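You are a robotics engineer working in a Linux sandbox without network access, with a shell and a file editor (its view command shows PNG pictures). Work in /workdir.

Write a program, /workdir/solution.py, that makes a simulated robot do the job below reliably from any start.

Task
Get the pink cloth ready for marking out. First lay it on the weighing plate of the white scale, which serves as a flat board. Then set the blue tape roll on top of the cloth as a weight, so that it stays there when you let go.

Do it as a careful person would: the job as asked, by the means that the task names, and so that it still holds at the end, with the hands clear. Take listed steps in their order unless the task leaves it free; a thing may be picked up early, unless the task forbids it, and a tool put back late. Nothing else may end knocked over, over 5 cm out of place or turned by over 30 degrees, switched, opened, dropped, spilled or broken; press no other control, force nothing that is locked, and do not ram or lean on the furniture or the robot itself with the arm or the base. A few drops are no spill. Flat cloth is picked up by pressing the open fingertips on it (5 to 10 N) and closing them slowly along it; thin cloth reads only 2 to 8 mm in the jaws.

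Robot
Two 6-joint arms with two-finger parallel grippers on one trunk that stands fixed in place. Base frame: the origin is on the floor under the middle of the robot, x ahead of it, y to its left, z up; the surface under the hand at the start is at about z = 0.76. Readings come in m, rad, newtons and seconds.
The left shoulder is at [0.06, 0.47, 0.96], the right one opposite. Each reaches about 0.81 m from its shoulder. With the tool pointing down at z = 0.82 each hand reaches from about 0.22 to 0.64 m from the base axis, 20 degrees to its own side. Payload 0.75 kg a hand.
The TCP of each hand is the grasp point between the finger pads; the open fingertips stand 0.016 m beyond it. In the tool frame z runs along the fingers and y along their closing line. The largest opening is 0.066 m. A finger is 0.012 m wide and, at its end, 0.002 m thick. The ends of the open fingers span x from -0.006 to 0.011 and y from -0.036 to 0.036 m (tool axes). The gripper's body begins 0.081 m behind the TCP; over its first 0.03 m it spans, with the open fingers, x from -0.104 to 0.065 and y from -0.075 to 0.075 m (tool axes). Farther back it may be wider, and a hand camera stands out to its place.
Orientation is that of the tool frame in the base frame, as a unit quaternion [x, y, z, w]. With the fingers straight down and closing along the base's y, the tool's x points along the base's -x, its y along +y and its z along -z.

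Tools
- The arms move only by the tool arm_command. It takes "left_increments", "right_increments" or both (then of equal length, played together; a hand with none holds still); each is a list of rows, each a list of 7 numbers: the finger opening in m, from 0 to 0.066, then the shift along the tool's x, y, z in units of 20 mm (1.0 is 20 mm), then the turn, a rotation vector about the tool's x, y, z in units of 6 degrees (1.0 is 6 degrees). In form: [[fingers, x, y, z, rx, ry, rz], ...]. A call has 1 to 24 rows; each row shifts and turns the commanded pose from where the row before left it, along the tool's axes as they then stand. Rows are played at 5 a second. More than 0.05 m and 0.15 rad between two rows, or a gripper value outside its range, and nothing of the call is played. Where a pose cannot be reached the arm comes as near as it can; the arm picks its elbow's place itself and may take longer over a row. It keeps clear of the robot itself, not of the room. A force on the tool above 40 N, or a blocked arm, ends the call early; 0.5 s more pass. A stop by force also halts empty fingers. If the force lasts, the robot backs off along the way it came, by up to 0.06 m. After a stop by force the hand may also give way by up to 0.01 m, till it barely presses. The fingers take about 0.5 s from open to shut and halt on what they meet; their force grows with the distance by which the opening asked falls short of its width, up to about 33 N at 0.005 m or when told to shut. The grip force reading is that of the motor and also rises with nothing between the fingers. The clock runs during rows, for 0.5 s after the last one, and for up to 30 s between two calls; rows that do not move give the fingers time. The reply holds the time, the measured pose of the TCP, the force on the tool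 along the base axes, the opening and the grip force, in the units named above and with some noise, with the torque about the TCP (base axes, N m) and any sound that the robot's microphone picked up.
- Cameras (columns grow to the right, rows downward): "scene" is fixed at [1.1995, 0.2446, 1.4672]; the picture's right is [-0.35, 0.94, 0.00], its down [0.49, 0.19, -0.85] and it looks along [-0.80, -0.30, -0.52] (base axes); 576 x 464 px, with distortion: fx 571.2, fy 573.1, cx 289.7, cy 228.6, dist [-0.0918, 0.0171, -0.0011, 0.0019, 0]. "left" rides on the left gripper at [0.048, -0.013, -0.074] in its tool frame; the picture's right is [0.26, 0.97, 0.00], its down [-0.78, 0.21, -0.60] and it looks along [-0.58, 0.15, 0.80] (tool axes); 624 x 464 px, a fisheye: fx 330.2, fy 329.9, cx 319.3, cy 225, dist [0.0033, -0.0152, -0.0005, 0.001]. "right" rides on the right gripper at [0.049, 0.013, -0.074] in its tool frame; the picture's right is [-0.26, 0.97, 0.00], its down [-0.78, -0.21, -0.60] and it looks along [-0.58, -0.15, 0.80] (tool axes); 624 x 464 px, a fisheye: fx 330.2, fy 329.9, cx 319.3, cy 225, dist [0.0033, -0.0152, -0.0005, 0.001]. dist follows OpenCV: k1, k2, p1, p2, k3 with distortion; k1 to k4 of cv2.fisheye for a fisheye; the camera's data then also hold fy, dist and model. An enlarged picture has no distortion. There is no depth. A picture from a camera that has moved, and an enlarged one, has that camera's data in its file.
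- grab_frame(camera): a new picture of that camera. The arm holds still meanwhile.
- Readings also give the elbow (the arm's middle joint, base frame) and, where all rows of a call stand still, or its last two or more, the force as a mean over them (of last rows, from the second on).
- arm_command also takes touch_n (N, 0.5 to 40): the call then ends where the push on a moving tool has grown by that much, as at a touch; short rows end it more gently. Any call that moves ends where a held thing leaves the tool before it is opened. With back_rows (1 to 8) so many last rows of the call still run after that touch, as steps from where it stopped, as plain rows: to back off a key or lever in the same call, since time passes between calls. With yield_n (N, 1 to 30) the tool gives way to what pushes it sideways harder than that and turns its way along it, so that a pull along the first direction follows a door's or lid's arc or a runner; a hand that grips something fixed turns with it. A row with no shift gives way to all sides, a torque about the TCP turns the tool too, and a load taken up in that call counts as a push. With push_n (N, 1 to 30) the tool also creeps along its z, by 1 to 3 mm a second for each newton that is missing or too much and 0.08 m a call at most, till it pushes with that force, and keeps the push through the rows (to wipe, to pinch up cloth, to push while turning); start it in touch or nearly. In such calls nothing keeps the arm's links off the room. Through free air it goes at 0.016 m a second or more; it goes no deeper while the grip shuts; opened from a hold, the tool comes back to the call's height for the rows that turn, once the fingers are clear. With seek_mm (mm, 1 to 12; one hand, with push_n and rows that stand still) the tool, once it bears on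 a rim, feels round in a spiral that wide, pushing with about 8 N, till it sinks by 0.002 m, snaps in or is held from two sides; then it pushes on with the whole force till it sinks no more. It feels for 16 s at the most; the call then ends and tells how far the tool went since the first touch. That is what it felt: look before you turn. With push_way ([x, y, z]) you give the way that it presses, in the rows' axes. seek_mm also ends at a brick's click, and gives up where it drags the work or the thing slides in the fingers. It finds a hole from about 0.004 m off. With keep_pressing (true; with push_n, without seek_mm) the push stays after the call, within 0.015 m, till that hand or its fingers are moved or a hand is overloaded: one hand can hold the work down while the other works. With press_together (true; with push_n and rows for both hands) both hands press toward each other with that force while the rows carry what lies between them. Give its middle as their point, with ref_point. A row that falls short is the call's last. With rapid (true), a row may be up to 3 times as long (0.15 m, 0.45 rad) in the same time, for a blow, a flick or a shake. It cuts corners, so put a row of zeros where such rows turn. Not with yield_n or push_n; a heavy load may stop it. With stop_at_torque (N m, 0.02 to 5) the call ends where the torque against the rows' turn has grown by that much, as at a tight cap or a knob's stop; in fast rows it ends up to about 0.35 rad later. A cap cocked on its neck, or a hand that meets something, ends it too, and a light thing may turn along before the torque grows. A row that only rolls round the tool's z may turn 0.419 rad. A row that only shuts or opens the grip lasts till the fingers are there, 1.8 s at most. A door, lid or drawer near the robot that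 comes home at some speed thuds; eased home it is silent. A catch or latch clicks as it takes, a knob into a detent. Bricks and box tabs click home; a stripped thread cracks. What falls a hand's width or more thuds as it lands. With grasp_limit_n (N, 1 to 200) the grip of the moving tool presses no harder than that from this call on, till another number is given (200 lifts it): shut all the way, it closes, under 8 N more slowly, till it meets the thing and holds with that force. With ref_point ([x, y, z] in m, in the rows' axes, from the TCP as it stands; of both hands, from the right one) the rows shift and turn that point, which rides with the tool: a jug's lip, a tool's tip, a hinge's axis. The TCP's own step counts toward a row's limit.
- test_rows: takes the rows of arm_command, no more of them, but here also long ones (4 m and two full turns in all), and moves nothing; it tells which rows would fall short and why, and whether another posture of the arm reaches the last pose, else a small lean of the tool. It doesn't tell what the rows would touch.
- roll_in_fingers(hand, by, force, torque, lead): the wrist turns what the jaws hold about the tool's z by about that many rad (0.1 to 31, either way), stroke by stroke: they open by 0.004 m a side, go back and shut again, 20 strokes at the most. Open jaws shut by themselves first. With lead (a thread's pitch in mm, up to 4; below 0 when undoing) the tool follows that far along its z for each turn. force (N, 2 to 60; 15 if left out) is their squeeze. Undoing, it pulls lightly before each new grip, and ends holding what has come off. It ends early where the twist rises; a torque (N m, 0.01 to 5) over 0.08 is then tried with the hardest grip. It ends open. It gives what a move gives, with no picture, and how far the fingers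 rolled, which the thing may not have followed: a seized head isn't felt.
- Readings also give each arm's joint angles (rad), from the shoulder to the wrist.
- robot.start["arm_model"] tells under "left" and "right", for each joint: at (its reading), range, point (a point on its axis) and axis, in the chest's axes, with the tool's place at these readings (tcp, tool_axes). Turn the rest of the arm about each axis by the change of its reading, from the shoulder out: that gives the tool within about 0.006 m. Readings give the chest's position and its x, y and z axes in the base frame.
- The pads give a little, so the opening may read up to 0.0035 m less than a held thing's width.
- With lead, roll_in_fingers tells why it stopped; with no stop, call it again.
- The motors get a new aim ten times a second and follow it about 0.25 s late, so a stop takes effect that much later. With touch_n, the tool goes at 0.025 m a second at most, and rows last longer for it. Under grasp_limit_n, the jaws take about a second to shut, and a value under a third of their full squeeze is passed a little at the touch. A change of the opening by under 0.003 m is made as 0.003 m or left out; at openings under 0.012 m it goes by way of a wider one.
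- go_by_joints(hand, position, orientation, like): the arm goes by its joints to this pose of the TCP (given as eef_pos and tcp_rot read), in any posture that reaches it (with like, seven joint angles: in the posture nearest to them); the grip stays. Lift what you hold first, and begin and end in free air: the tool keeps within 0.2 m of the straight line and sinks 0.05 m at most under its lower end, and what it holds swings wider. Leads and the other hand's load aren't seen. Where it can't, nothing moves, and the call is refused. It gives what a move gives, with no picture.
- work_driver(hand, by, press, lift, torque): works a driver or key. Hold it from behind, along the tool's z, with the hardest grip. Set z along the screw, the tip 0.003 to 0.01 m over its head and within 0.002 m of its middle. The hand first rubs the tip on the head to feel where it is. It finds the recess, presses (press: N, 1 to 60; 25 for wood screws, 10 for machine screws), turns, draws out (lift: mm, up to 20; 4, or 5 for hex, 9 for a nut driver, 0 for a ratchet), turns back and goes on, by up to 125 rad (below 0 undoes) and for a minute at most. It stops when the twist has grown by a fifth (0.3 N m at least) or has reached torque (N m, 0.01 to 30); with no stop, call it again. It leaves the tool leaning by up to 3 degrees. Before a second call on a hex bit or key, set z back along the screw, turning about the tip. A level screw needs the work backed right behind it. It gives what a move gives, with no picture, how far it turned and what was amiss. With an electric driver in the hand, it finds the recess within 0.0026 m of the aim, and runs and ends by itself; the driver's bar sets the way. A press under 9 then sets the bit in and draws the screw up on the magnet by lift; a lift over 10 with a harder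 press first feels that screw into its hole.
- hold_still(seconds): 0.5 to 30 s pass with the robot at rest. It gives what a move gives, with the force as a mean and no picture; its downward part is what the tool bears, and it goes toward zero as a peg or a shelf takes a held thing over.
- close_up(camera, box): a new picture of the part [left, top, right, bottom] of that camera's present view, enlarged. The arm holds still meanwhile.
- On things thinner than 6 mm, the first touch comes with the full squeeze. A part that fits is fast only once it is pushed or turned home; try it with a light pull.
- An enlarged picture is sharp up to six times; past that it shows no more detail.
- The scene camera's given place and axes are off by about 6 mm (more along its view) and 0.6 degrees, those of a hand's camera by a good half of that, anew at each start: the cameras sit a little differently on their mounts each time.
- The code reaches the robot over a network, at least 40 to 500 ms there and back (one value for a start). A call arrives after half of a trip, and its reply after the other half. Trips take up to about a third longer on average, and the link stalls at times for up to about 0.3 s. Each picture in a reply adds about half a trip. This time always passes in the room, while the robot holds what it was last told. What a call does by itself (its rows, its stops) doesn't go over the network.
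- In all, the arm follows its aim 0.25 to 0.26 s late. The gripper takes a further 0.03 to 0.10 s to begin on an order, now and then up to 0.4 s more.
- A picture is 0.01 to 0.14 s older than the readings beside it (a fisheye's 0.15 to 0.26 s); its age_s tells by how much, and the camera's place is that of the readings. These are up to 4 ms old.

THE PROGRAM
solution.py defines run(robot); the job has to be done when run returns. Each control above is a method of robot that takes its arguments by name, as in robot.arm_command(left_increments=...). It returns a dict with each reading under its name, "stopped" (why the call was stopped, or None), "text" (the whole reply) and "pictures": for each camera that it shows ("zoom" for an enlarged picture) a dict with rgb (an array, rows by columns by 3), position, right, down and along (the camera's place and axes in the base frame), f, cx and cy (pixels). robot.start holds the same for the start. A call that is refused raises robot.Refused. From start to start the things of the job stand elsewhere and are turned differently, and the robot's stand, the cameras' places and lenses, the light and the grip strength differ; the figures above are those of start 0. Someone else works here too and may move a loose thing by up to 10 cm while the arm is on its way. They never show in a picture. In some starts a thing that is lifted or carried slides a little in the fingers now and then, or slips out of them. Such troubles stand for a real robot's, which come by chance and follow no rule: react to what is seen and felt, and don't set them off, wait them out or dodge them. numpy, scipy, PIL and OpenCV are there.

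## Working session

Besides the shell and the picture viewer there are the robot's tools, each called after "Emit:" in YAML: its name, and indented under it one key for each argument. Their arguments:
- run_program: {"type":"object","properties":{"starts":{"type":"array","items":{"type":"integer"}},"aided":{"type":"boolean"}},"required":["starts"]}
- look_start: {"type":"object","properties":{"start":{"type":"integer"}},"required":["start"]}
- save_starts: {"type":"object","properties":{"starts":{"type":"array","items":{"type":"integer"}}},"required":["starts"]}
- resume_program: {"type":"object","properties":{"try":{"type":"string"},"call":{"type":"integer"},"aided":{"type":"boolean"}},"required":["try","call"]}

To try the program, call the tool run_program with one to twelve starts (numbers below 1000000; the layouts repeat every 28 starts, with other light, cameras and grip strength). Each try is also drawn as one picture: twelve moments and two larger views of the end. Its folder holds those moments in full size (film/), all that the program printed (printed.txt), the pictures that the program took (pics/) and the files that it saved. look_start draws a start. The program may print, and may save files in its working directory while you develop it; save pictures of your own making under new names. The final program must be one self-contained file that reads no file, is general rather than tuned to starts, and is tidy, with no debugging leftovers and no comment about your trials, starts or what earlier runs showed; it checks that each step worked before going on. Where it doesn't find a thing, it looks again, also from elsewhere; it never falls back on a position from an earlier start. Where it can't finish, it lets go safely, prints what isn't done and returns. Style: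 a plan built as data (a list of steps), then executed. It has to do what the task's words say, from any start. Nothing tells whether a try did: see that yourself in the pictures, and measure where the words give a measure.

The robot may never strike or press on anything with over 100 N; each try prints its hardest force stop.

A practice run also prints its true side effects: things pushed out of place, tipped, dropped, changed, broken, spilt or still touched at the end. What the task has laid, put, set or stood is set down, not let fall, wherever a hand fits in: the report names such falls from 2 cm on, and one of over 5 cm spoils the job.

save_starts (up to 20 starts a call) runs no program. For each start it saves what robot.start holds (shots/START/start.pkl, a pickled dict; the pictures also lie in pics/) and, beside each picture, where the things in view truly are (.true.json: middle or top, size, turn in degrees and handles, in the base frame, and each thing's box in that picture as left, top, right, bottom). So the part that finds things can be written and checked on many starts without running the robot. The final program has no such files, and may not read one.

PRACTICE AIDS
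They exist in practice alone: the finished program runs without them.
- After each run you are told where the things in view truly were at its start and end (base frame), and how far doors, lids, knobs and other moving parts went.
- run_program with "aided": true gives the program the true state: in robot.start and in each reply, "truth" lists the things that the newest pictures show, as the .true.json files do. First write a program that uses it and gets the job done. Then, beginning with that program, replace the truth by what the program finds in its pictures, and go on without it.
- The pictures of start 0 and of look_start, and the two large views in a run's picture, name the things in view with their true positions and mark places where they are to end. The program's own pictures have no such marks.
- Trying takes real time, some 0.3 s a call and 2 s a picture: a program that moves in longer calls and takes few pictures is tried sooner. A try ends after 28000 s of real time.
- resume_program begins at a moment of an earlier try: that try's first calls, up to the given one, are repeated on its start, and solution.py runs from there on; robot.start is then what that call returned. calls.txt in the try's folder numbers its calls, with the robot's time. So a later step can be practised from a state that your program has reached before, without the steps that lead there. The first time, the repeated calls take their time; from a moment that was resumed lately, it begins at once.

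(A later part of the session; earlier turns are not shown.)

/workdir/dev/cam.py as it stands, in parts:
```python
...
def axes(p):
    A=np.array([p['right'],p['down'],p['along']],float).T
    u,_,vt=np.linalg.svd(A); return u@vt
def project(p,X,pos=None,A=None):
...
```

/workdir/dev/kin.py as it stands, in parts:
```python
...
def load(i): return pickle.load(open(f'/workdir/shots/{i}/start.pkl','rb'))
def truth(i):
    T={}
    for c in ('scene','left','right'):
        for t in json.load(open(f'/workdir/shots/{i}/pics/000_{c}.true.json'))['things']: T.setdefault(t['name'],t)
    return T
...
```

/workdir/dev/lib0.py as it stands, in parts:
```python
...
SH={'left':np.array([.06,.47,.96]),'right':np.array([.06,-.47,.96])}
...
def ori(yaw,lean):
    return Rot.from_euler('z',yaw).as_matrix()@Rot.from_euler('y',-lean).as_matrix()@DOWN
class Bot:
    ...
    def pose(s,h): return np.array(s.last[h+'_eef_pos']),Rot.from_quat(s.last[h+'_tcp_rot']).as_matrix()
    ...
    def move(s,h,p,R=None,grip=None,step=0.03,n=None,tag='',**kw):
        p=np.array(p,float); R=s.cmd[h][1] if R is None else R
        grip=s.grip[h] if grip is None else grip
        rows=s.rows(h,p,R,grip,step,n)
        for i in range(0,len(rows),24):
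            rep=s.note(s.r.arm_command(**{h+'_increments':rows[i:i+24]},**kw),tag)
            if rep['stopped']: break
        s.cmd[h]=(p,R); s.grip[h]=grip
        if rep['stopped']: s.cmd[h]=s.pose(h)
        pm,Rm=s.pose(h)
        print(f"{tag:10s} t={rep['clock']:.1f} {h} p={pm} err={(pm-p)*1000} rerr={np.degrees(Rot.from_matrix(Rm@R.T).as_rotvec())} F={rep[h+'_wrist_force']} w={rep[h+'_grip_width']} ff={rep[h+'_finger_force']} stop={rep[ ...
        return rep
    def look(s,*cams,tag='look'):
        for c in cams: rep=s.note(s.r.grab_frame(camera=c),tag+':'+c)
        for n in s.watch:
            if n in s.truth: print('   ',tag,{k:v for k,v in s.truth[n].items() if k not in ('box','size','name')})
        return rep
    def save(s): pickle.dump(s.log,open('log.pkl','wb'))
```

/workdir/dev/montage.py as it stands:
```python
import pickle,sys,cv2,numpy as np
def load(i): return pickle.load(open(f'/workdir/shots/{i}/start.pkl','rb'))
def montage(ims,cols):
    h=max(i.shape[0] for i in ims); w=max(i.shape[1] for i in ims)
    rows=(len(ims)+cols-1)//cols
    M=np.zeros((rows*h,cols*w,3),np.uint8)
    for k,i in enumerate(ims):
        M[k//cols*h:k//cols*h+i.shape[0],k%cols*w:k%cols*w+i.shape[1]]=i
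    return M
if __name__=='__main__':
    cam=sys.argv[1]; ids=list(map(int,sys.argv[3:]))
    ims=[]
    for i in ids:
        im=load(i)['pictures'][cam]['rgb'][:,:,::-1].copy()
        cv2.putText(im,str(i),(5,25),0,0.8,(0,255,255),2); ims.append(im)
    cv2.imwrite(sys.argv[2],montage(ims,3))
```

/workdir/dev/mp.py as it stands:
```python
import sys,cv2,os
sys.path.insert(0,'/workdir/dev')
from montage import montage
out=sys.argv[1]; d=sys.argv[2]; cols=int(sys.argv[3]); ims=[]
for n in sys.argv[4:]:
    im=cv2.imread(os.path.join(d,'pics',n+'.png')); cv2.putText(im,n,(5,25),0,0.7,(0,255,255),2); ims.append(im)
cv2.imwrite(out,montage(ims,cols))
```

```bash
cd /workdir; ls runs/005_start0/pics/*.png | xargs -n1 basename | tr '\n' ' '; python3 dev/mp.py viz/a.png runs/005_start0 3 $(ls runs/005_start0/pics/*.png | xargs -n1 basename | sed 's/.png//' | grep -v 000 | sed -n '1,3p;7p;9,10p;12p' )
```

```text
000_left.png 000_right.png 000_scene.png 002_left.png 003_zoom.png 013_left.png 016_left.png 018_left.png 020_left.png 021_zoom.png 023_left.png 025_left.png 026_zoom.png 029_left.png 031_left.png 
```

View /workdir/viz/a.png

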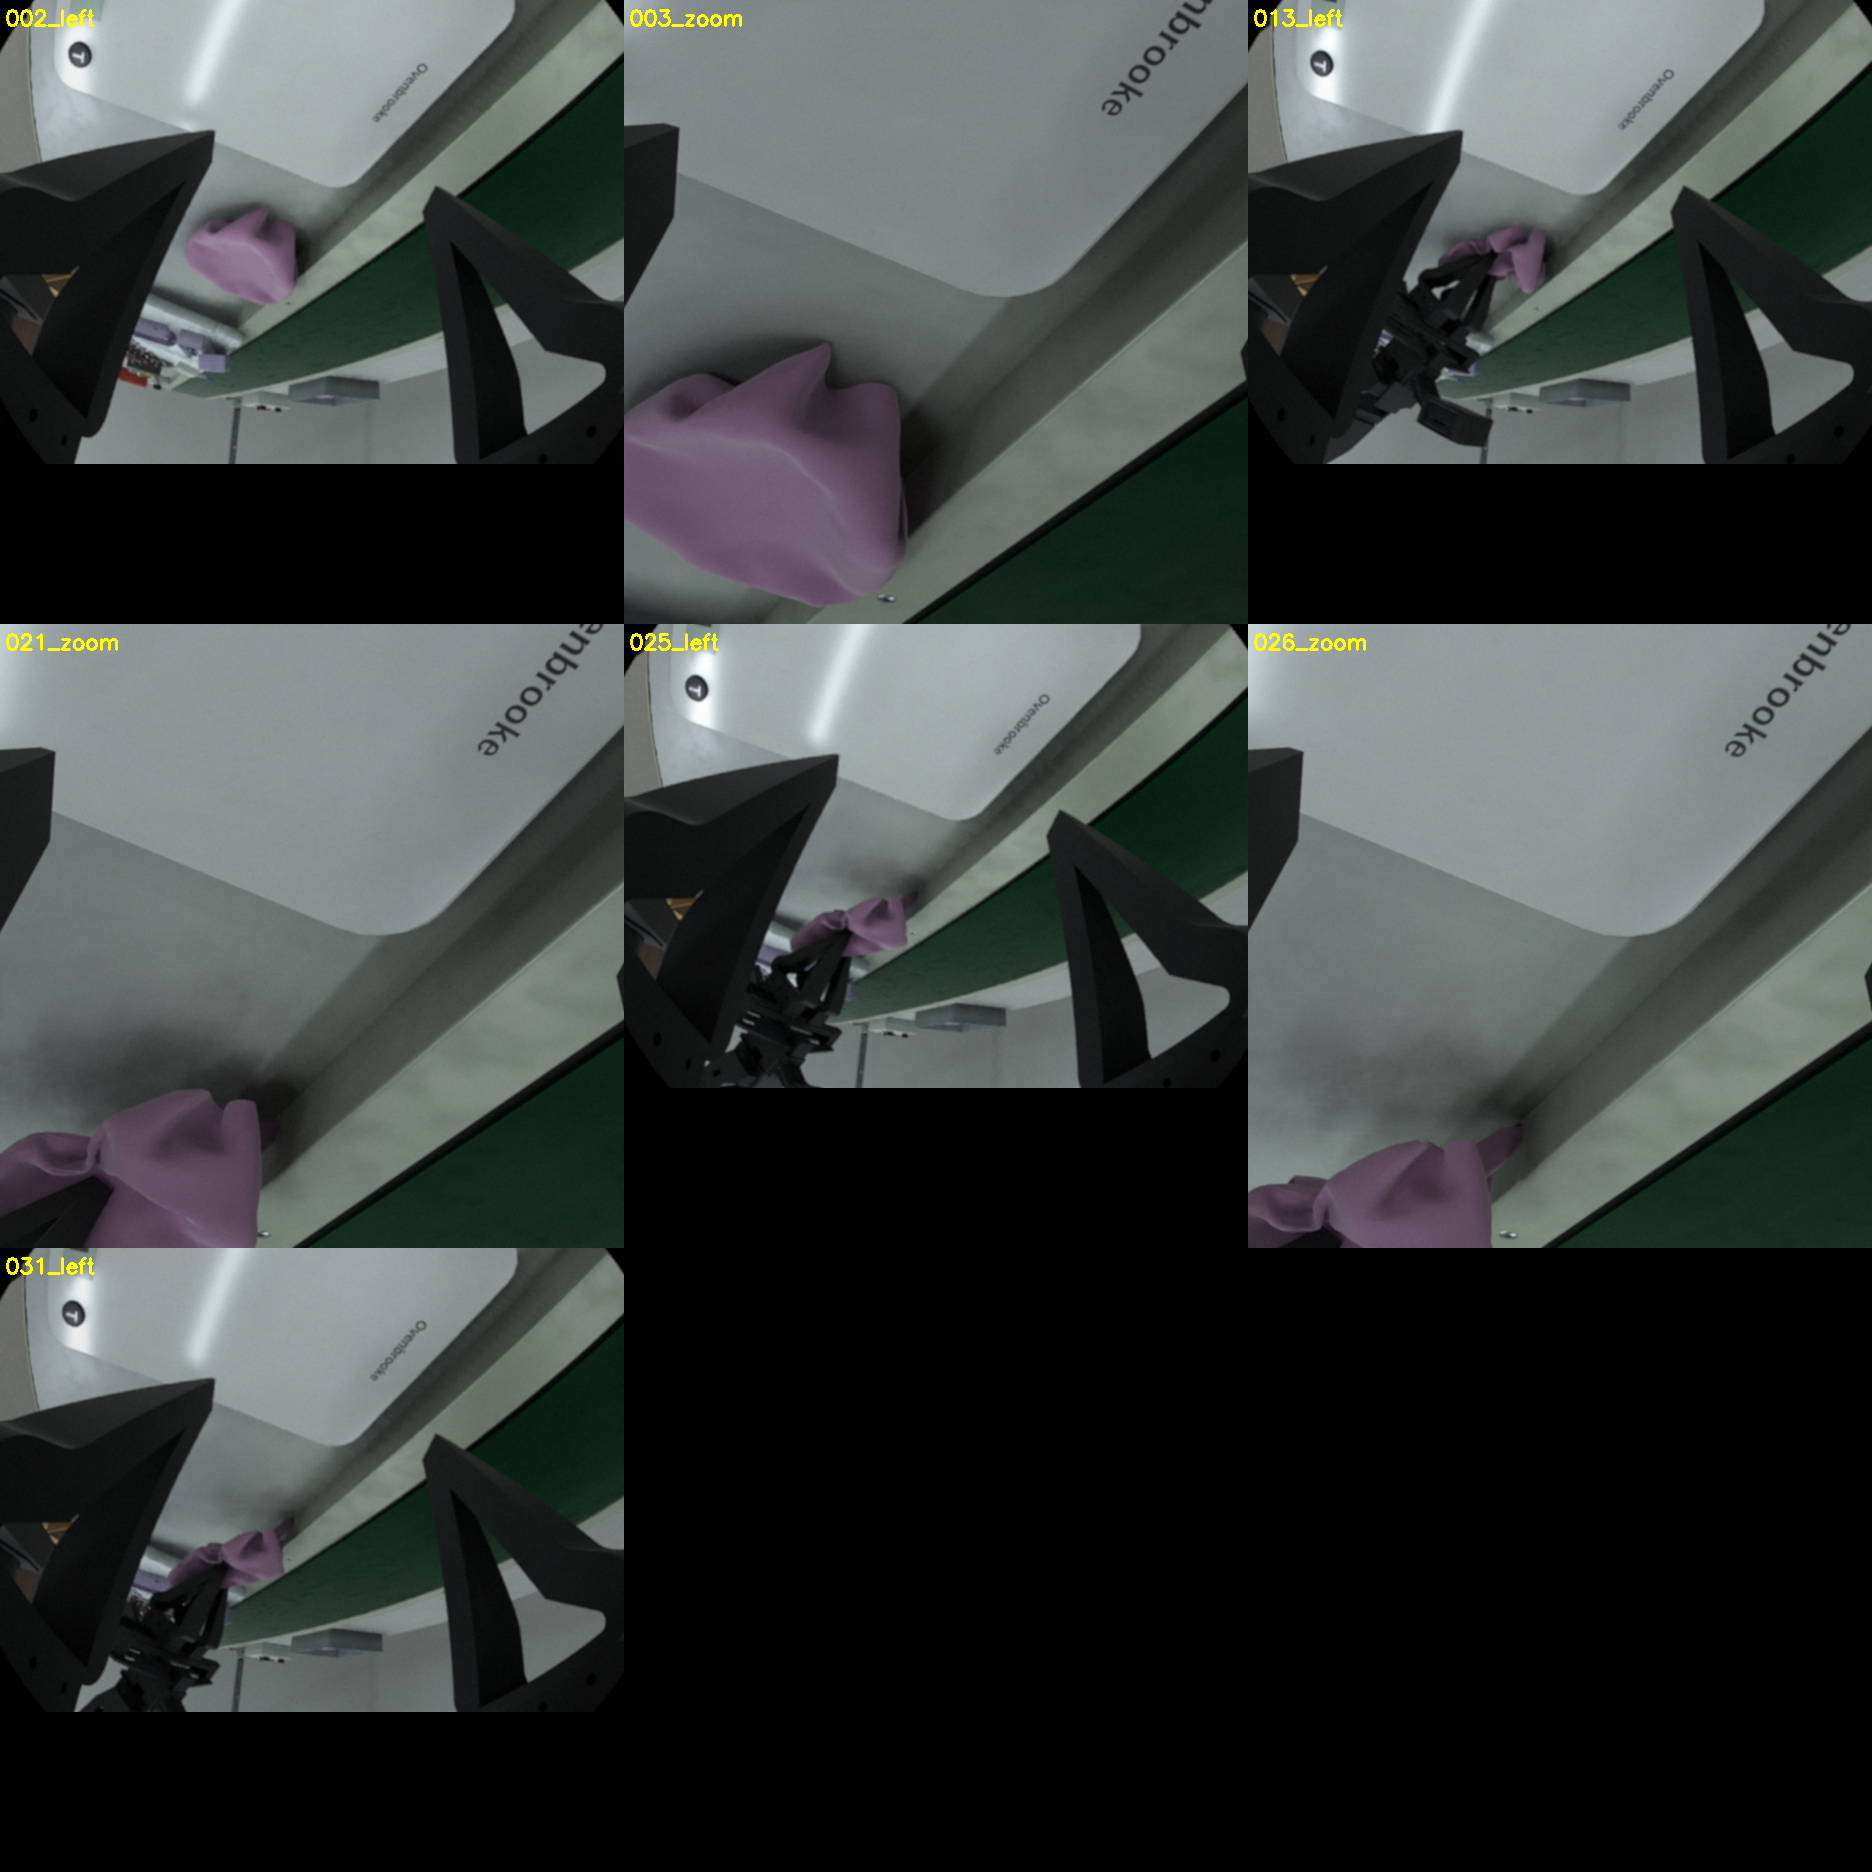

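```bash
cd /workdir; cat > dev/e4.py <<'E'
def run(robot):
    b=Bot(robot); b.watch=[]
    c=np.array(b.truth['pink cloth']['centre']); pan=np.array(b.truth['kitchen scale pan']['top'])
    h='right'
    def az(p): return np.arctan2(p[1]-SH[h][1],p[0]-SH[h][0])
    rep=b.move('left',[0.33,0.30,0.98],ori(-1.2,0.0),tag='park')
    lean=np.radians(35)
    R=ori(az(c),lean)
    g=np.array([c[0],c[1],0.0])-0.016*R[:,2]*[1,1,0]
    b.move(h,g+[0,0,0.88],R,tag='above')
    b.move(h,g+[0,0,0.80],R,step=0.015,tag='down')
    b.move(h,g+[0,0,0.763],R,step=0.005,tag='down')
    for w in (0.05,0.035,0.02):
        b.move(h,b.cmd[h][0],grip=w,n=1,tag='shut')
    b.move(h,b.cmd[h][0],grip=0.0,n=2,tag='shut')
    def show():
        b.look('scene'); t=b.truth['pink cloth']; print('      ',np.array(t['centre'])-c,(np.array(t['corners'])-[c[0],c[1],0]).ravel())
    show()
    b.move(h,g+[0,0,0.805],R,step=0.01,tag='up'); show()
    d={0:[-1,0,0],1:[0,1,0],27:[-.7,.7,0]}[[k for k,y in ((0,.112),(1,.09),(27,.09)) if abs(pan[0]-{0:.418,1:.378,27:.395}[k])<.002][0]]
    for s in np.arange(0.01,0.091,0.01):
        b.move(h,g+[0,0,0.805]+np.array(d)*s,R,step=0.005,tag='draw%.0f'%(s*1000)); show()
    b.save()
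E
cat dev/lib0.py dev/e4.py > solution.py
```

```text
(no output)
```

Emit:
run_program:
  starts: [0,1,27]
  aided: true

```text
start 0: the program ran to its end; ended at 30 s after 29 calls; force stops 0; side effects: pink cloth is still touched; picture: runs/006_start0/film.png
truly, at the start (base frame, m): pink cloth middle [0.481, -0.101, 0.778], its own corners [[0.476, -0.095, 0.761], [0.501, -0.119, 0.761], [0.494, -0.095, 0.761], [0.465, -0.088, 0.761]], 31% lying open; kitchen scale pan top [0.418, 0.112, 0.778], turned -90.0 degrees; masking tape middle [0.329, -0.172, 0.772], turned -19.0 degrees; fan shell middle [0.529, -0.403, 0.824], turned -71.0 degrees; fan shell middle [0.492, -0.398, 0.809], turned -67.0 degrees; fan shell middle [0.401, -0.414, 0.797], turned 31.0 degrees; foam tray middle [0.425, -0.425, 0.785], turned -88.0 degrees; kitchen scale tare button middle [0.314, 0.057, 0.779], slid to -0.0 (shut 0.0, open 0.002); kitchen scale middle [0.4, 0.112, 0.769], turned -90.0 degrees; small button middle [0.345, -0.582, 0.782], turned 15.0 degrees; small button middle [0.353, -0.588, 0.782], turned 32.0 degrees; small button middle [0.325, -0.584, 0.787], turned 100.0 degrees; small button middle [0.342, -0.593, 0.789], turned -38.0 degrees; small button middle [0.327, -0.582, 0.783], turned 53.0 degrees; small button middle [0.336, -0.585, 0.781], turned -62.0 degrees; small button middle [0.304, -0.578, 0.785], turned -121.0 degrees
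truly, at the end (base frame, m): pink cloth middle [0.383, -0.102, 0.781], its own corners [[0.378, -0.098, 0.788], [0.377, -0.097, 0.774], [0.386, -0.089, 0.778], [0.375, -0.099, 0.78]], 18% lying open; kitchen scale pan top [0.418, 0.112, 0.778], turned -90.0 degrees; masking tape middle [0.329, -0.172, 0.772], turned -19.0 degrees; kitchen scale tare button middle [0.314, 0.057, 0.779], slid to -0.0 (shut 0.0, open 0.002); kitchen scale middle [0.4, 0.112, 0.769], turned -90.0 degrees; socket lead middle [0.388, 0.506, 0.783], turned to -80.0 degrees (shut 0.0, open 105.0); wired fan shell middle [0.39, 0.51, 0.777], turned 4.0 degrees; fan shell middle [0.401, -0.414, 0.797], turned 31.0 degrees; passed tote middle [0.385, 0.54, 0.79], turned -92.0 degrees; fan shell middle [0.492, -0.398, 0.809], turned -67.0 degrees; foam tray middle [0.425, -0.425, 0.785], turned -88.0 degrees; fan shell middle [0.529, -0.403, 0.824], turned -71.0 degrees; socket lead middle [0.388, 0.584, 0.783], turned to -80.0 degrees (shut 0.0, open 105.0); wired fan shell middle [0.39, 0.585, 0.777], turned -2.0 degrees
truly, parts that move: kitchen scale tare button slides from 0 (shut) to 2 (open) mm: -0 at the start, -0 to -0 on the way, -0 at the end; socket lead turns from 0 (shut) to 105 (open) degrees: -80 at the start, -80 to -80 on the way, -80 at the end; socket lead turns from 0 (shut) to 105 (open) degrees: -80 at the start, -80 to -80 on the way, -80 at the end
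 ] rerr=[-1.5034  0.8144 -0.2395] F=[15.3, 10.7, -8.3] w=0.004 ff=32.4 stop=None pics=[]
       [-0.013 -0.006  0.003] [ 0.054  0.003  0.76   0.003  0.046  0.776 -0.067 -0.033  0.798 -0.022 -0.059  0.778]
draw20     t=20.1 right p=[ 0.4582 -0.1137  0.7918] err=[  4.1015  -6.651  -13.2   ] rerr=[-1.4646  0.5958 -0.5006] F=[16.4, 10.2, -8.8] w=0.004 ff=33.0 stop=None pics=[]
       [-0.021 -0.007  0.004] [ 0.054  0.003  0.76  -0.004  0.044  0.778 -0.075 -0.033  0.789 -0.034 -0.062  0.777]
draw30     t=21.4 right p=[ 0.4526 -0.1182  0.7931] err=[  8.5015 -11.151  -11.9   ] rerr=[-1.3094  0.4581 -1.21  ] F=[20.9, 11.8, -11.6] w=0.004 ff=32.4 stop=None pics=[]
       [-0.025 -0.011  0.004] [ 0.054  0.003  0.76  -0.007  0.039  0.776 -0.081 -0.038  0.799 -0.038 -0.065  0.779]
draw40     t=22.8 right p=[ 0.4484 -0.1215  0.795 ] err=[ 14.3015 -14.451  -10.    ] rerr=[-1.2814  0.1549 -1.7584] F=[26.4, 11.7, -13.7] w=0.004 ff=33.3 stop=None pics=[]
       [-0.029 -0.013  0.005] [ 0.053 -0.004  0.76  -0.009  0.035  0.777 -0.086 -0.04   0.801 -0.043 -0.067  0.78 ]
draw50     t=24.2 right p=[ 0.4253 -0.1114  0.7929] err=[  1.2015  -4.351  -12.1   ] rerr=[-1.57    0.483  -0.0145] F=[10.2, 10.5, -8.0] w=0.004 ff=33.1 stop=None pics=[]
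       [-0.057 -0.003  0.003] [ 0.003  0.018  0.766 -0.035  0.046  0.774 -0.11  -0.03   0.79  -0.066 -0.057  0.768]
draw60     t=25.7 right p=[ 0.4158 -0.1113  0.7932] err=[  1.7015  -4.251  -11.8   ] rerr=[-1.4784  0.437  -0.2697] F=[10.1, 10.9, -8.5] w=0.004 ff=33.2 stop=None pics=[]
       [-0.067 -0.003  0.003] [-0.008  0.021  0.766 -0.046  0.047  0.774 -0.119 -0.033  0.798 -0.073 -0.056  0.77 ]
draw70     t=27.1 right p=[ 0.4063 -0.1118  0.7924] err=[  2.2015  -4.751  -12.6   ] rerr=[-1.5808  0.3986 -0.3019] F=[10.9, 10.1, -8.8] w=0.004 ff=33.2 stop=None pics=[]
       [-0.077 -0.003  0.002] [-0.019  0.021  0.766 -0.057  0.046  0.773 -0.124 -0.037  0.795 -0.083 -0.056  0.771]
draw80     t=28.4 right p=[ 0.3968 -0.1101  0.7925] err=[  2.7015  -3.051  -12.5   ] rerr=[-1.3898  0.2003 -0.2555] F=[9.6, 9.2, -9.4] w=0.004 ff=33.2 stop=None pics=[]
       [-0.087 -0.001  0.002] [-0.03   0.023  0.766 -0.076  0.046  0.778 -0.133 -0.032  0.8   -0.091 -0.051  0.781]
draw90     t=29.6 right p=[ 0.3862 -0.1097  0.7936] err=[  2.1015  -2.651  -11.4   ] rerr=[-1.1462  0.1749 -0.2031] F=[9.5, 8.9, -10.2] w=0.004 ff=33.7 stop=None pics=[]
       [-0.098 -0.001  0.003] [-0.043  0.025  0.766 -0.081  0.048  0.773 -0.144 -0.033  0.798 -0.11  -0.05   0.792]

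start 1: the program ran to its end; ended at 42 s after 29 calls; force stops 0; side effects: pink cloth is still touched; picture: runs/006_start1/film.png
truly, at the start (base frame, m): pink cloth middle [0.481, -0.101, 0.778], its own corners [[0.476, -0.095, 0.761], [0.501, -0.119, 0.761], [0.494, -0.095, 0.761], [0.465, -0.088, 0.761]], 31% lying open; kitchen scale pan top [0.378, 0.09, 0.778], turned -90.0 degrees; masking tape middle [0.313, -0.181, 0.772], turned 81.0 degrees; fan shell middle [0.4, -0.414, 0.797], turned 31.0 degrees; fan shell middle [0.492, -0.398, 0.809], turned -67.0 degrees; fan shell middle [0.529, -0.403, 0.824], turned -71.0 degrees; foam tray middle [0.425, -0.425, 0.785], turned -88.0 degrees; kitchen scale tare button middle [0.274, 0.035, 0.779], slid to -0.0 (shut 0.0, open 0.002); kitchen scale middle [0.36, 0.09, 0.769], turned -90.0 degrees; small button middle [0.345, -0.583, 0.782], turned 15.0 degrees; small button middle [0.325, -0.584, 0.787], turned 100.0 degrees; small button middle [0.327, -0.582, 0.783], turned 53.0 degrees; small button middle [0.303, -0.578, 0.785], turned -121.0 degrees; small button middle [0.353, -0.588, 0.782], turned 32.0 degrees; small button middle [0.335, -0.585, 0.781], turned -62.0 degrees; small button middle [0.342, -0.593, 0.789], turned -38.0 degrees
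truly, at the end (base frame, m): pink cloth middle [0.491, -0.044, 0.781], its own corners [[0.491, -0.026, 0.79], [0.513, -0.035, 0.761], [0.5, -0.026, 0.773], [0.489, -0.027, 0.784]], 22% lying open; kitchen scale pan top [0.378, 0.09, 0.778], turned -90.0 degrees; masking tape middle [0.313, -0.181, 0.772], turned 81.0 degrees; kitchen scale middle [0.36, 0.09, 0.769], turned -90.0 degrees; kitchen scale tare button middle [0.274, 0.035, 0.779], slid to -0.0 (shut 0.0, open 0.002); wired fan shell middle [0.39, 0.51, 0.777], turned 4.0 degrees; passed tote middle [0.385, 0.54, 0.79], turned -92.0 degrees; socket lead middle [0.388, 0.584, 0.783], turned to -80.0 degrees (shut 0.0, open 105.0); wired fan shell middle [0.39, 0.585, 0.777], turned -2.0 degrees; fan shell middle [0.492, -0.398, 0.809], turned -67.0 degrees; fan shell middle [0.529, -0.403, 0.824], turned -71.0 degrees; fan shell middle [0.4, -0.414, 0.797], turned 31.0 degrees; foam tray middle [0.425, -0.425, 0.785], turned -88.0 degrees
truly, parts that move: kitchen scale tare button slides from 0 (shut) to 2 (open) mm: -0 at the start, -0 to -0 on the way, -0 at the end; socket lead turns from 0 (shut) to 105 (open) degrees: -80 at the start, -80 to -80 on the way, -80 at the end
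-2.6985 -4.351  -9.2   ] rerr=[-0.7367  0.8331 -0.2364] F=[-4.4, -5.5, -2.9] w=0.0032 ff=31.6 stop=None pics=[]
       [-0.004  0.004  0.003] [ 0.054  0.003  0.76   0.01   0.067  0.777 -0.058 -0.02   0.799 -0.013 -0.063  0.766]
draw20     t=25.2 right p=[ 0.4748 -0.0897  0.8059] err=[ 0.7015 -2.651   0.9   ] rerr=[-0.0856  0.0334 -0.1213] F=[-9.2, -10.1, 1.7] w=0.0032 ff=31.1 stop=None pics=[]
       [-0.001  0.013  0.01 ] [ 0.054  0.003  0.76   0.019  0.077  0.792 -0.055 -0.008  0.808 -0.016 -0.052  0.771]
draw30     t=27.4 right p=[ 0.4747 -0.0794  0.8069] err=[ 0.6015 -2.351   1.9   ] rerr=[-0.0471 -0.0689 -0.1334] F=[-10.2, -11.5, 3.5] w=0.0032 ff=31.6 stop=None pics=[]
       [-0.001  0.021  0.01 ] [ 0.054  0.003  0.76   0.031  0.08   0.791 -0.055  0.001  0.809 -0.014 -0.044  0.776]
draw40     t=29.7 right p=[ 0.4763 -0.0705  0.8072] err=[ 2.2015 -3.451   2.2   ] rerr=[-0.1355  0.0515 -0.3966] F=[-9.5, -13.1, 2.5] w=0.0032 ff=30.6 stop=None pics=[]
       [0.001 0.029 0.011] [ 0.054  0.003  0.76   0.008  0.087  0.775 -0.053  0.01   0.809 -0.011 -0.035  0.778]
draw50     t=31.8 right p=[ 0.4777 -0.0628  0.8055] err=[ 3.6015 -5.751   0.5   ] rerr=[-0.2176  0.0573 -0.5694] F=[-9.1, -13.5, 2.5] w=0.0032 ff=31.2 stop=None pics=[]
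       [0.002 0.035 0.009] [ 0.054  0.003  0.76   0.01   0.095  0.776 -0.051  0.017  0.807 -0.006 -0.027  0.781]
draw60     t=34.2 right p=[ 0.4796 -0.0551  0.8044] err=[ 5.5015 -8.051  -0.6   ] rerr=[-0.3263  0.1333 -0.6922] F=[-8.6, -15.5, 3.1] w=0.0032 ff=31.1 stop=None pics=[]
       [0.004 0.042 0.007] [ 0.053 -0.004  0.76   0.041  0.096  0.784 -0.035  0.052  0.786 -0.01  -0.016  0.775]
draw70     t=36.3 right p=[ 0.4811 -0.0484  0.8035] err=[  7.0015 -11.351   -1.5   ] rerr=[-0.5991  0.2211 -1.1606] F=[-8.8, -17.8, 1.4] w=0.0034 ff=30.2 stop=None pics=[]
       [0.005 0.047 0.006] [ 0.053 -0.004  0.76   0.045  0.1    0.783 -0.033  0.06   0.786 -0.012 -0.011  0.773]
draw80     t=38.7 right p=[ 0.4844 -0.0422  0.8011] err=[ 10.3015 -15.151   -3.9   ] rerr=[-0.9105  0.4111 -1.617 ] F=[-8.2, -21.0, 1.4] w=0.0034 ff=31.0 stop=None pics=[]
       [0.007 0.052 0.005] [ 0.053 -0.004  0.76   0.047  0.102  0.782 -0.003  0.097  0.783 -0.016  0.     0.771]
draw90     t=40.9 right p=[ 0.4874 -0.0357  0.7997] err=[ 13.3015 -18.651   -5.3   ] rerr=[-1.0627  0.3907 -1.9246] F=[-8.4, -21.6, 1.8] w=0.0036 ff=30.9 stop=None pics=[]
       [0.01  0.057 0.003] [ 0.053 -0.004  0.76   0.048  0.109  0.785  0.002  0.103  0.782 -0.015  0.006  0.769]

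start 27: the program ran to its end; ended at 45 s after 29 calls; force stops 0; side effects: pink cloth is still touched; picture: runs/006_start27/film.png
truly, at the start (base frame, m): pink cloth middle [0.481, -0.101, 0.778], its own corners [[0.476, -0.095, 0.761], [0.501, -0.119, 0.761], [0.494, -0.095, 0.761], [0.465, -0.088, 0.761]], 31% lying open; kitchen scale pan top [0.395, 0.09, 0.778], turned -90.0 degrees; masking tape middle [0.318, -0.18, 0.772], turned -119.0 degrees; fan shell middle [0.529, -0.403, 0.824], turned -71.0 degrees; fan shell middle [0.492, -0.398, 0.809], turned -67.0 degrees; fan shell middle [0.4, -0.414, 0.797], turned 31.0 degrees; foam tray middle [0.425, -0.425, 0.785], turned -88.0 degrees; kitchen scale tare button middle [0.291, 0.035, 0.779], slid to -0.0 (shut 0.0, open 0.002); kitchen scale middle [0.377, 0.09, 0.769], turned -90.0 degrees; small button middle [0.345, -0.583, 0.782], turned 15.0 degrees; small button middle [0.353, -0.588, 0.782], turned 32.0 degrees; small button middle [0.325, -0.584, 0.787], turned 100.0 degrees; small button middle [0.342, -0.593, 0.789], turned -38.0 degrees; small button middle [0.327, -0.582, 0.783], turned 53.0 degrees; small button middle [0.335, -0.585, 0.781], turned -62.0 degrees; small button middle [0.312, -0.582, 0.784], turned -106.0 degrees
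truly, at the end (base frame, m): pink cloth middle [0.415, -0.047, 0.778], its own corners [[0.4, -0.036, 0.789], [0.43, -0.063, 0.762], [0.456, -0.042, 0.763], [0.405, -0.032, 0.79]], 29% lying open; kitchen scale pan top [0.395, 0.09, 0.778], turned -90.0 degrees; masking tape middle [0.318, -0.18, 0.772], turned -119.0 degrees; kitchen scale tare button middle [0.291, 0.035, 0.779], slid to -0.0 (shut 0.0, open 0.002); kitchen scale middle [0.377, 0.09, 0.769], turned -90.0 degrees; socket lead middle [0.388, 0.506, 0.783], turned to -80.0 degrees (shut 0.0, open 105.0); wired fan shell middle [0.39, 0.51, 0.777], turned 4.0 degrees; passed tote middle [0.385, 0.54, 0.79], turned -92.0 degrees; socket lead middle [0.388, 0.584, 0.783], turned to -80.0 degrees (shut 0.0, open 105.0); wired fan shell middle [0.39, 0.585, 0.777], turned -2.0 degrees; fan shell middle [0.492, -0.398, 0.809], turned -67.0 degrees; fan shell middle [0.4, -0.414, 0.797], turned 31.0 degrees; foam tray middle [0.425, -0.425, 0.785], turned -88.0 degrees; fan shell middle [0.529, -0.403, 0.824], turned -71.0 degrees
truly, parts that move: kitchen scale tare button slides from 0 (shut) to 2 (open) mm: -0 at the start, -0 to -0 on the way, -0 at the end; socket lead turns from 0 (shut) to 105 (open) degrees: -80 at the start, -80 to -80 on the way, -80 at the end; socket lead turns from 0 (shut) to 105 (open) degrees: -80 at the start, -80 to -80 on the way, -80 at the end
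err=[-1.2101  0.6547 -0.1608] F=[10.3, 7.1, -7.8] w=0.0035 ff=10.7 stop=None pics=[]
       [-0.012  0.005  0.003] [ 0.054  0.003  0.76   0.001  0.072  0.777 -0.07  -0.021  0.797 -0.025 -0.063  0.77 ]
draw20     t=30.0 right p=[ 0.4633 -0.0989  0.7914] err=[  3.2015  -5.851  -13.6   ] rerr=[-1.1782  0.667  -0.2631] F=[12.3, 9.5, -8.3] w=0.0035 ff=10.8 stop=None pics=[]
       [-0.017  0.01   0.002] [ 0.054  0.003  0.76   0.001  0.077  0.779 -0.076 -0.013  0.797 -0.029 -0.057  0.765]
draw30     t=32.1 right p=[ 0.4584 -0.0948  0.7914] err=[  5.3015  -8.751  -13.6   ] rerr=[-1.1961  0.6974 -0.6409] F=[10.3, 3.7, -8.1] w=0.0035 ff=10.7 stop=None pics=[]
       [-0.021  0.013  0.002] [ 0.054  0.003  0.76   0.001  0.081  0.78  -0.081 -0.009  0.797 -0.045 -0.051  0.763]
draw40     t=34.2 right p=[ 0.4549 -0.0914  0.792 ] err=[  8.8015 -12.351  -13.    ] rerr=[-1.207   0.4966 -1.1776] F=[16.5, 6.8, -10.2] w=0.0039 ff=11.7 stop=None pics=[]
       [-0.023  0.016  0.002] [ 0.054  0.003  0.76   0.001  0.083  0.778 -0.085 -0.005  0.796 -0.044 -0.046  0.763]
draw50     t=36.2 right p=[ 0.4479 -0.0856  0.792 ] err=[  8.8015 -13.551  -13.    ] rerr=[-1.4826  0.5098 -1.1278] F=[13.1, 2.8, -8.4] w=0.0039 ff=11.4 stop=None pics=[]
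       [-0.027  0.021 -0.001] [ 0.053 -0.004  0.76  -0.004  0.088  0.77  -0.092  0.001  0.795 -0.05  -0.039  0.764]
draw60     t=38.4 right p=[ 0.4439 -0.083   0.7918] err=[ 11.8015 -17.951  -13.2   ] rerr=[-1.6138  0.5335 -1.5754] F=[9.5, -4.6, -7.5] w=0.0039 ff=11.4 stop=None pics=[]
       [-0.029  0.023 -0.001] [ 0.053 -0.004  0.76  -0.004  0.088  0.77  -0.096  0.004  0.795 -0.053 -0.036  0.763]
draw70     t=40.5 right p=[ 0.4402 -0.0799  0.7922] err=[ 15.1015 -21.851  -12.8   ] rerr=[-1.7977  0.3844 -2.0298] F=[10.4, -9.1, -5.8] w=0.0035 ff=10.0 stop=None pics=[]
       [-0.032  0.026 -0.001] [ 0.053 -0.004  0.76   0.003  0.084  0.766 -0.096  0.021  0.789 -0.056 -0.031  0.763]
draw80     t=42.5 right p=[ 0.4378 -0.0778  0.7931] err=[ 19.7015 -26.751  -11.9   ] rerr=[-1.9182  0.3762 -2.4403] F=[9.2, -13.9, -5.2] w=0.0035 ff=10.5 stop=None pics=[]
       [-0.033  0.027 -0.001] [ 0.052 -0.004  0.76   0.002  0.083  0.764 -0.095  0.028  0.786 -0.092 -0.006  0.77 ]
draw90     t=44.6 right p=[ 0.4123 -0.0541  0.794 ] err=[  1.2015 -10.051  -11.    ] rerr=[-1.7043  0.3159 -0.1935] F=[-5.0, -4.8, -2.2] w=0.0031 ff=9.3 stop=None pics=[]
       [-0.066  0.054  0.   ] [ 0.009  0.044  0.764 -0.011  0.103  0.765 -0.125  0.046  0.79  -0.088 -0.006  0.763]
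```

```bash
cd /workdir; cat > dev/t2.py <<'E'
import sys; sys.path.insert(0,'/workdir/dev')
from cam import *; from montage import montage; from kin import truth,load
def ray(p,u):
    K=np.array([[p['f'],0,p['cx']],[0,p['fy'],p['cy']],[0,0,1]])
    x=cv2.undistortPoints(np.array([[u]],float),K,p['dist'])[0,0]; d=axes(p)@[x[0],x[1],1]; return np.array(p['position']),d/np.linalg.norm(d)
def tri(obs):
    A=np.zeros((3,3));b=np.zeros(3)
    for i,u in obs:
        o,d=ray(load(i)['pictures']['scene'],u); P=np.eye(3)-np.outer(d,d); A+=P;b+=P@o
    return np.linalg.solve(A,b)
print('deck right front top',tri([(0,(116,179)),(2,(1262-1152,106)),(8,(1200-1152,1110-928)),(12,(65,682-464)),(26,(1159-1152,1124-928)),(17,(1229-1152,1105-928))]))
print('deck right front bottom',tri([(0,(118,200)),(8,(1207-1152,1140-928)),(12,(68,705-464)),(26,(1162-1152,1143-928)),(17,(1231-1152,1125-928))]))
def top(p,z,res=0.002):
    xs=np.arange(0.12,0.66,res); ys=np.arange(-0.45,0.45,res)
    X=np.stack(np.broadcast_arrays(xs[:,None],ys[None,:],z),-1)
    uv=project(p,X).astype(np.float32)
    return cv2.remap(p['rgb'][:,:,::-1].copy(),uv[...,0],uv[...,1],cv2.INTER_LINEAR)
ims=[]
for i in (0,4,5,11,16,19):
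    for c in ('scene','left','right'): ims.append(top(load(i)['pictures'][c],0.778))
cv2.imwrite('/workdir/viz/a.png',montage(ims,3))
E
python3 dev/t2.py
```

```text
deck right front top [ 0.1936 -0.5808  0.8472]
deck right front bottom [ 0.1861 -0.594   0.7819]
```

View /workdir/viz/a.png

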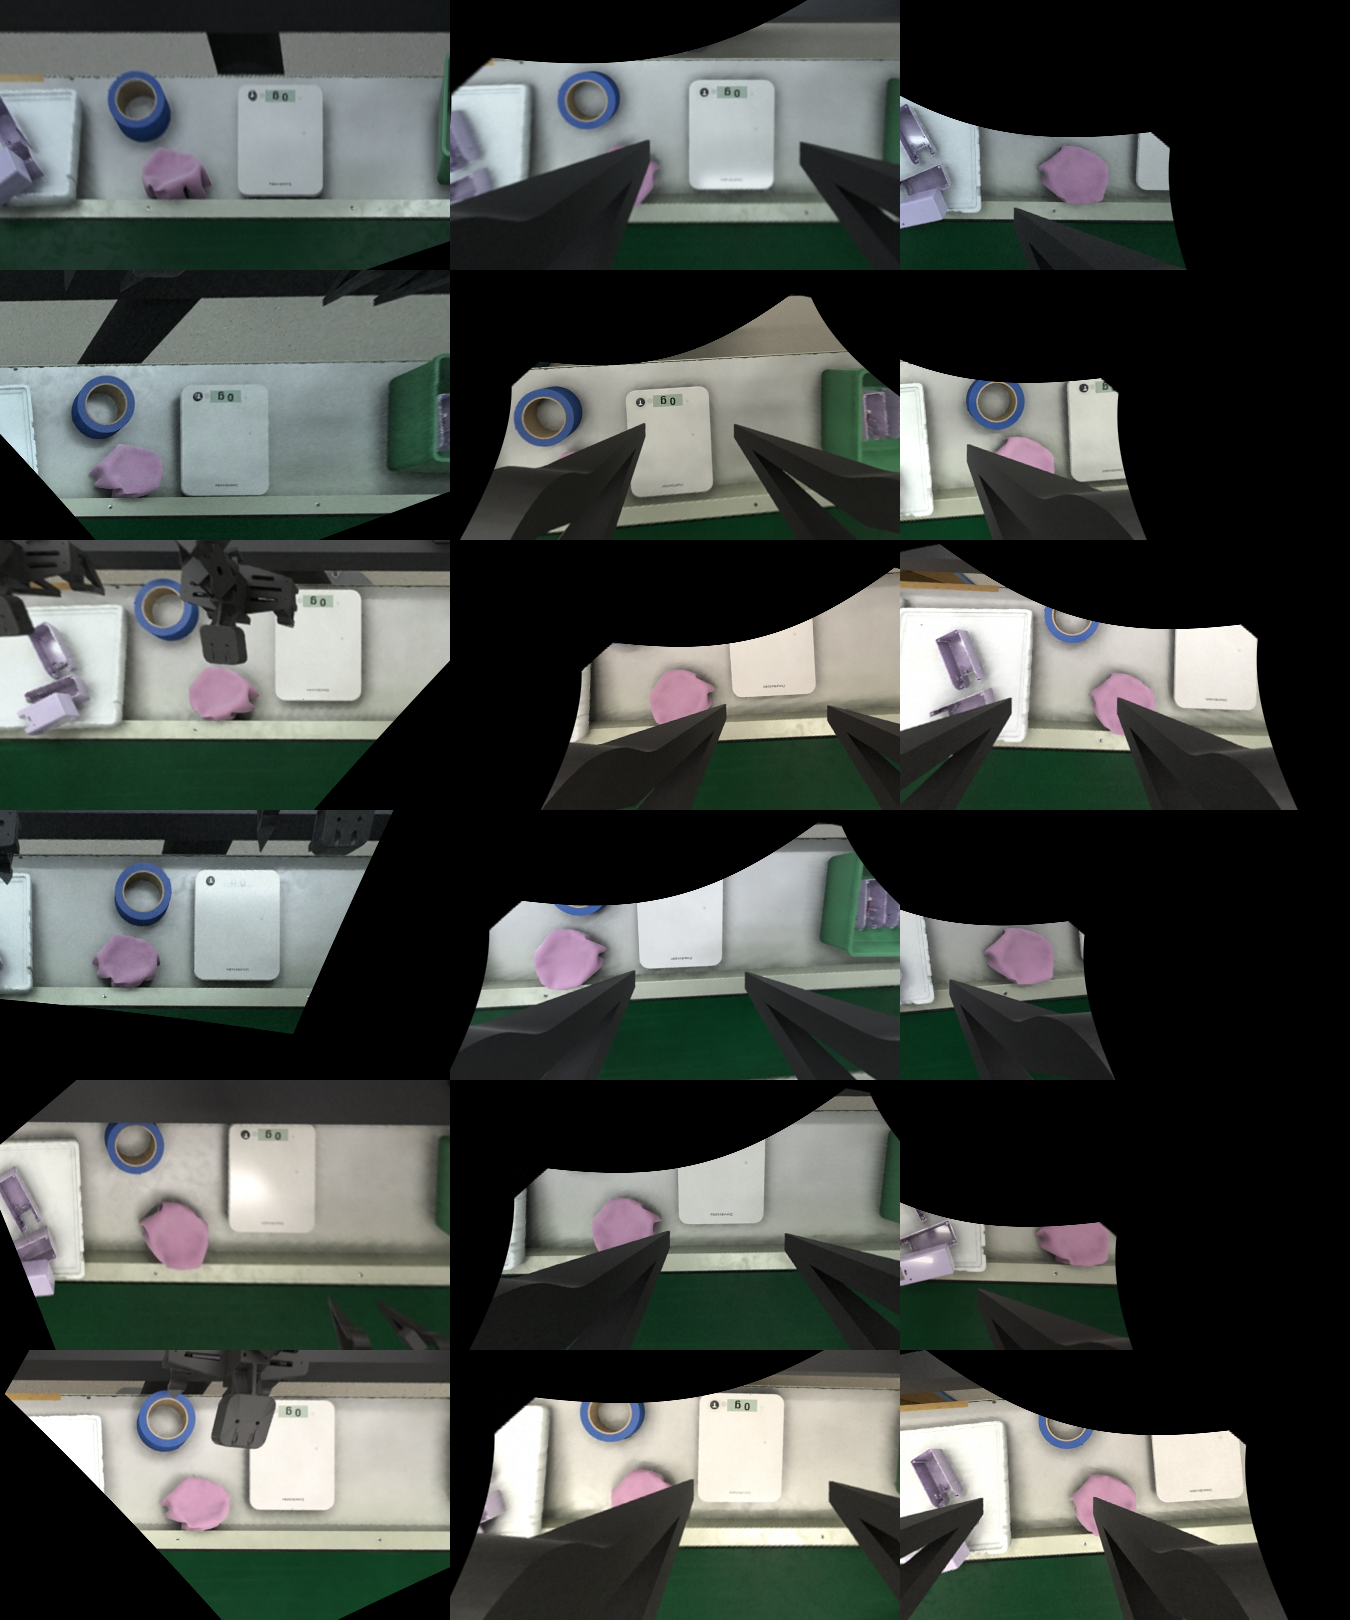

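```bash
cd /workdir; cat > dev/e5.py <<'E'
BODY=np.array([[x,y,z] for x in (-.104,.065) for y in (-.075,.075) for z in (-.081,-.111)])
def az(h,p): return np.arctan2(p[1]-SH[h][1],p[0]-SH[h][0])
def best_yaw(h,spot,lean,off):
    best=(9e9,None)
    for d in np.radians(np.arange(-100,101,4)):
        R=ori(az(h,spot)+d,lean); p=spot-R@off
        reach=np.linalg.norm(p-0.2*R[:,2]-SH[h]); B=p+BODY@R.T
        clear=np.maximum(B[:,0]-0.19,B[:,2]-0.84).min()
        cost=max(0,reach-0.52)**2*1000+max(0,reach-0.57)*1000+max(0,0.03-clear)*100+0.3*d*d
        if cost<best[0]: best=(cost,az(h,spot)+d,reach,clear)
    return best
def choose(a,b,offs):
    o=[]
    for h in SH:
        for lean in np.radians(np.arange(0,39,2)):
            for off in offs:
                A,B=best_yaw(h,a,lean,np.array(off)),best_yaw(h,b,lean,np.array(off))
                o.append((A[0]+B[0]+8*lean**2+.3*(A[1]-B[1])**2,h,lean,off,A,B))
    r=min(o,key=lambda t:t[0]); print(r[0],r[1],np.degrees(r[2]),r[3],np.array(r[4]),np.array(r[5])); return r[1],r[2],np.array(r[3]),r[4][1],r[5][1]
PARK={'left':([0.30,0.36,1.0],-0.4),'right':([0.30,-0.36,1.0],0.4)}
def run(robot):
    b=Bot(robot); b.watch=[]
    Z=np.array([0,0,1.])
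    def park(h): b.move(h,PARK[h][0],ori(PARK[h][1],0),tag='park')
    def show(*cams):
        b.look(*cams,'scene'); t=b.truth['pink cloth']; k=b.truth['masking tape']; pan=np.array(b.truth['kitchen scale pan']['top'])
        print('      cloth',np.array(t['centre'])-pan,t['top_z'],t['lies_open'],'tape',np.array(k['centre'])-pan,k['tilt'],k['foot_top_z'])
    def touch(h,tag):
        p=b.cmd[h][0].copy(); lag=b.pose(h)[0][2]-p[2]
        for i in range(14):
            p=p-0.005*Z; b.move(h,p,n=1,tag=tag)
            if b.pose(h)[0][2]-p[2]>lag+0.006: break
    park('left'); park('right'); show()
    c=np.array(b.truth['pink cloth']['centre']); pan=np.array(b.truth['kitchen scale pan']['top']); c[2]=0.76
    h,lean,off,y0,y1=choose(c,pan,[(0,0,0.016)])
    R=ori(y0,lean); g=c-R@off
    b.move(h,g+0.10*Z-0.03*R[:,2],R,tag='above'); show(h)
    b.move(h,g+0.015*Z,R,step=0.012,tag='down'); touch(h,'touch')
    for w in (0.05,0.035,0.02): b.move(h,b.cmd[h][0],grip=w,n=1,tag='shut')
    b.move(h,b.cmd[h][0],grip=0.0,n=2,tag='shut')
    b.move(h,g+0.035*Z,R,step=0.01,tag='up')
    for s in (0.03,0.04,0.05,0.06):
        b.move(h,g+0.035*Z-[s,0,0],R,step=0.004,tag='draw'); show()
    b.move(h,g+0.10*Z-[0.06,0,0],R,step=0.01,tag='lift'); show(h)
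    R=ori(y1,lean); g=pan-R@off
    b.move(h,g+0.07*Z,R,step=0.02,tag='over'); show(h)
    b.move(h,g+0.005*Z,R,step=0.008,tag='lower'); show(h)
    for w in (0.02,0.035,0.05,0.066): b.move(h,b.cmd[h][0],grip=w,n=1,tag='open')
    show(h)
    b.move(h,g+0.12*Z,R,step=0.012,tag='up'); show(h)
    c=np.array(b.truth['pink cloth']['centre']); t=np.array(b.truth['masking tape']['centre']); t[2]=0.76; c[2]=0.78
    h0=h
    h,lean,off,y0,y1=choose(t,c,[(0,0.047,0.016),(0,-0.047,0.016)])
    if h!=h0: park(h0)
    R=ori(y0,lean); off=np.array([0.011 if lean>0 else 0,off[1],0.016]); g=t-R@[0,off[1],0]+Z*((R@off)@-Z+0.003)
    b.move(h,g+0.10*Z-0.03*R[:,2],R,tag='above'); show(h)
    b.move(h,g+0.045*Z,R,step=0.012,grip=0.055,tag='pre'); show(h)
    err=b.pose(h)[0]-b.cmd[h][0]
    b.move(h,g-err,R,step=0.008,tag='down'); show(h)
    for w in (0.04,0.028): b.move(h,b.cmd[h][0],grip=w,n=1,tag='shut')
    b.move(h,b.cmd[h][0],grip=0.0,n=2,tag='shut'); show(h)
    b.move(h,g+0.085*Z,R,step=0.01,tag='lift'); show(h)
    R=ori(y1,lean); g=c-R@[0,off[1],0]+Z*((R@off)@-Z+0.003)
    b.move(h,g+0.06*Z,R,step=0.015,tag='over'); show(h)
    b.move(h,g+0.02*Z,R,step=0.008,tag='lower'); show(h)
    touch(h,'touch'); show(h)
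    b.move(h,b.cmd[h][0],grip=0.04,n=2,tag='open'); show(h)
    b.move(h,g+0.10*Z,R,step=0.01,tag='up'); show(h)
    park(h); show()
    b.save()
E
sed -i 's/ rerr={np.degrees(Rot.from_matrix(Rm@R.T).as_rotvec())}//; s/ pics={list(rep.get(.pictures.,{}))}//; s/err={(pm-p)\*1000}/err={np.round((pm-p)*1000,1)}/' dev/lib0.py
cat dev/lib0.py dev/e5.py > solution.py; echo "
def _quiet(run0=run):
    import io,contextlib
    def run(robot):
        with open('trace.txt','w') as f, contextlib.redirect_stdout(f): run0(robot)
    return run
run=_quiet()" >> solution.py
```

```text
(no output)
```

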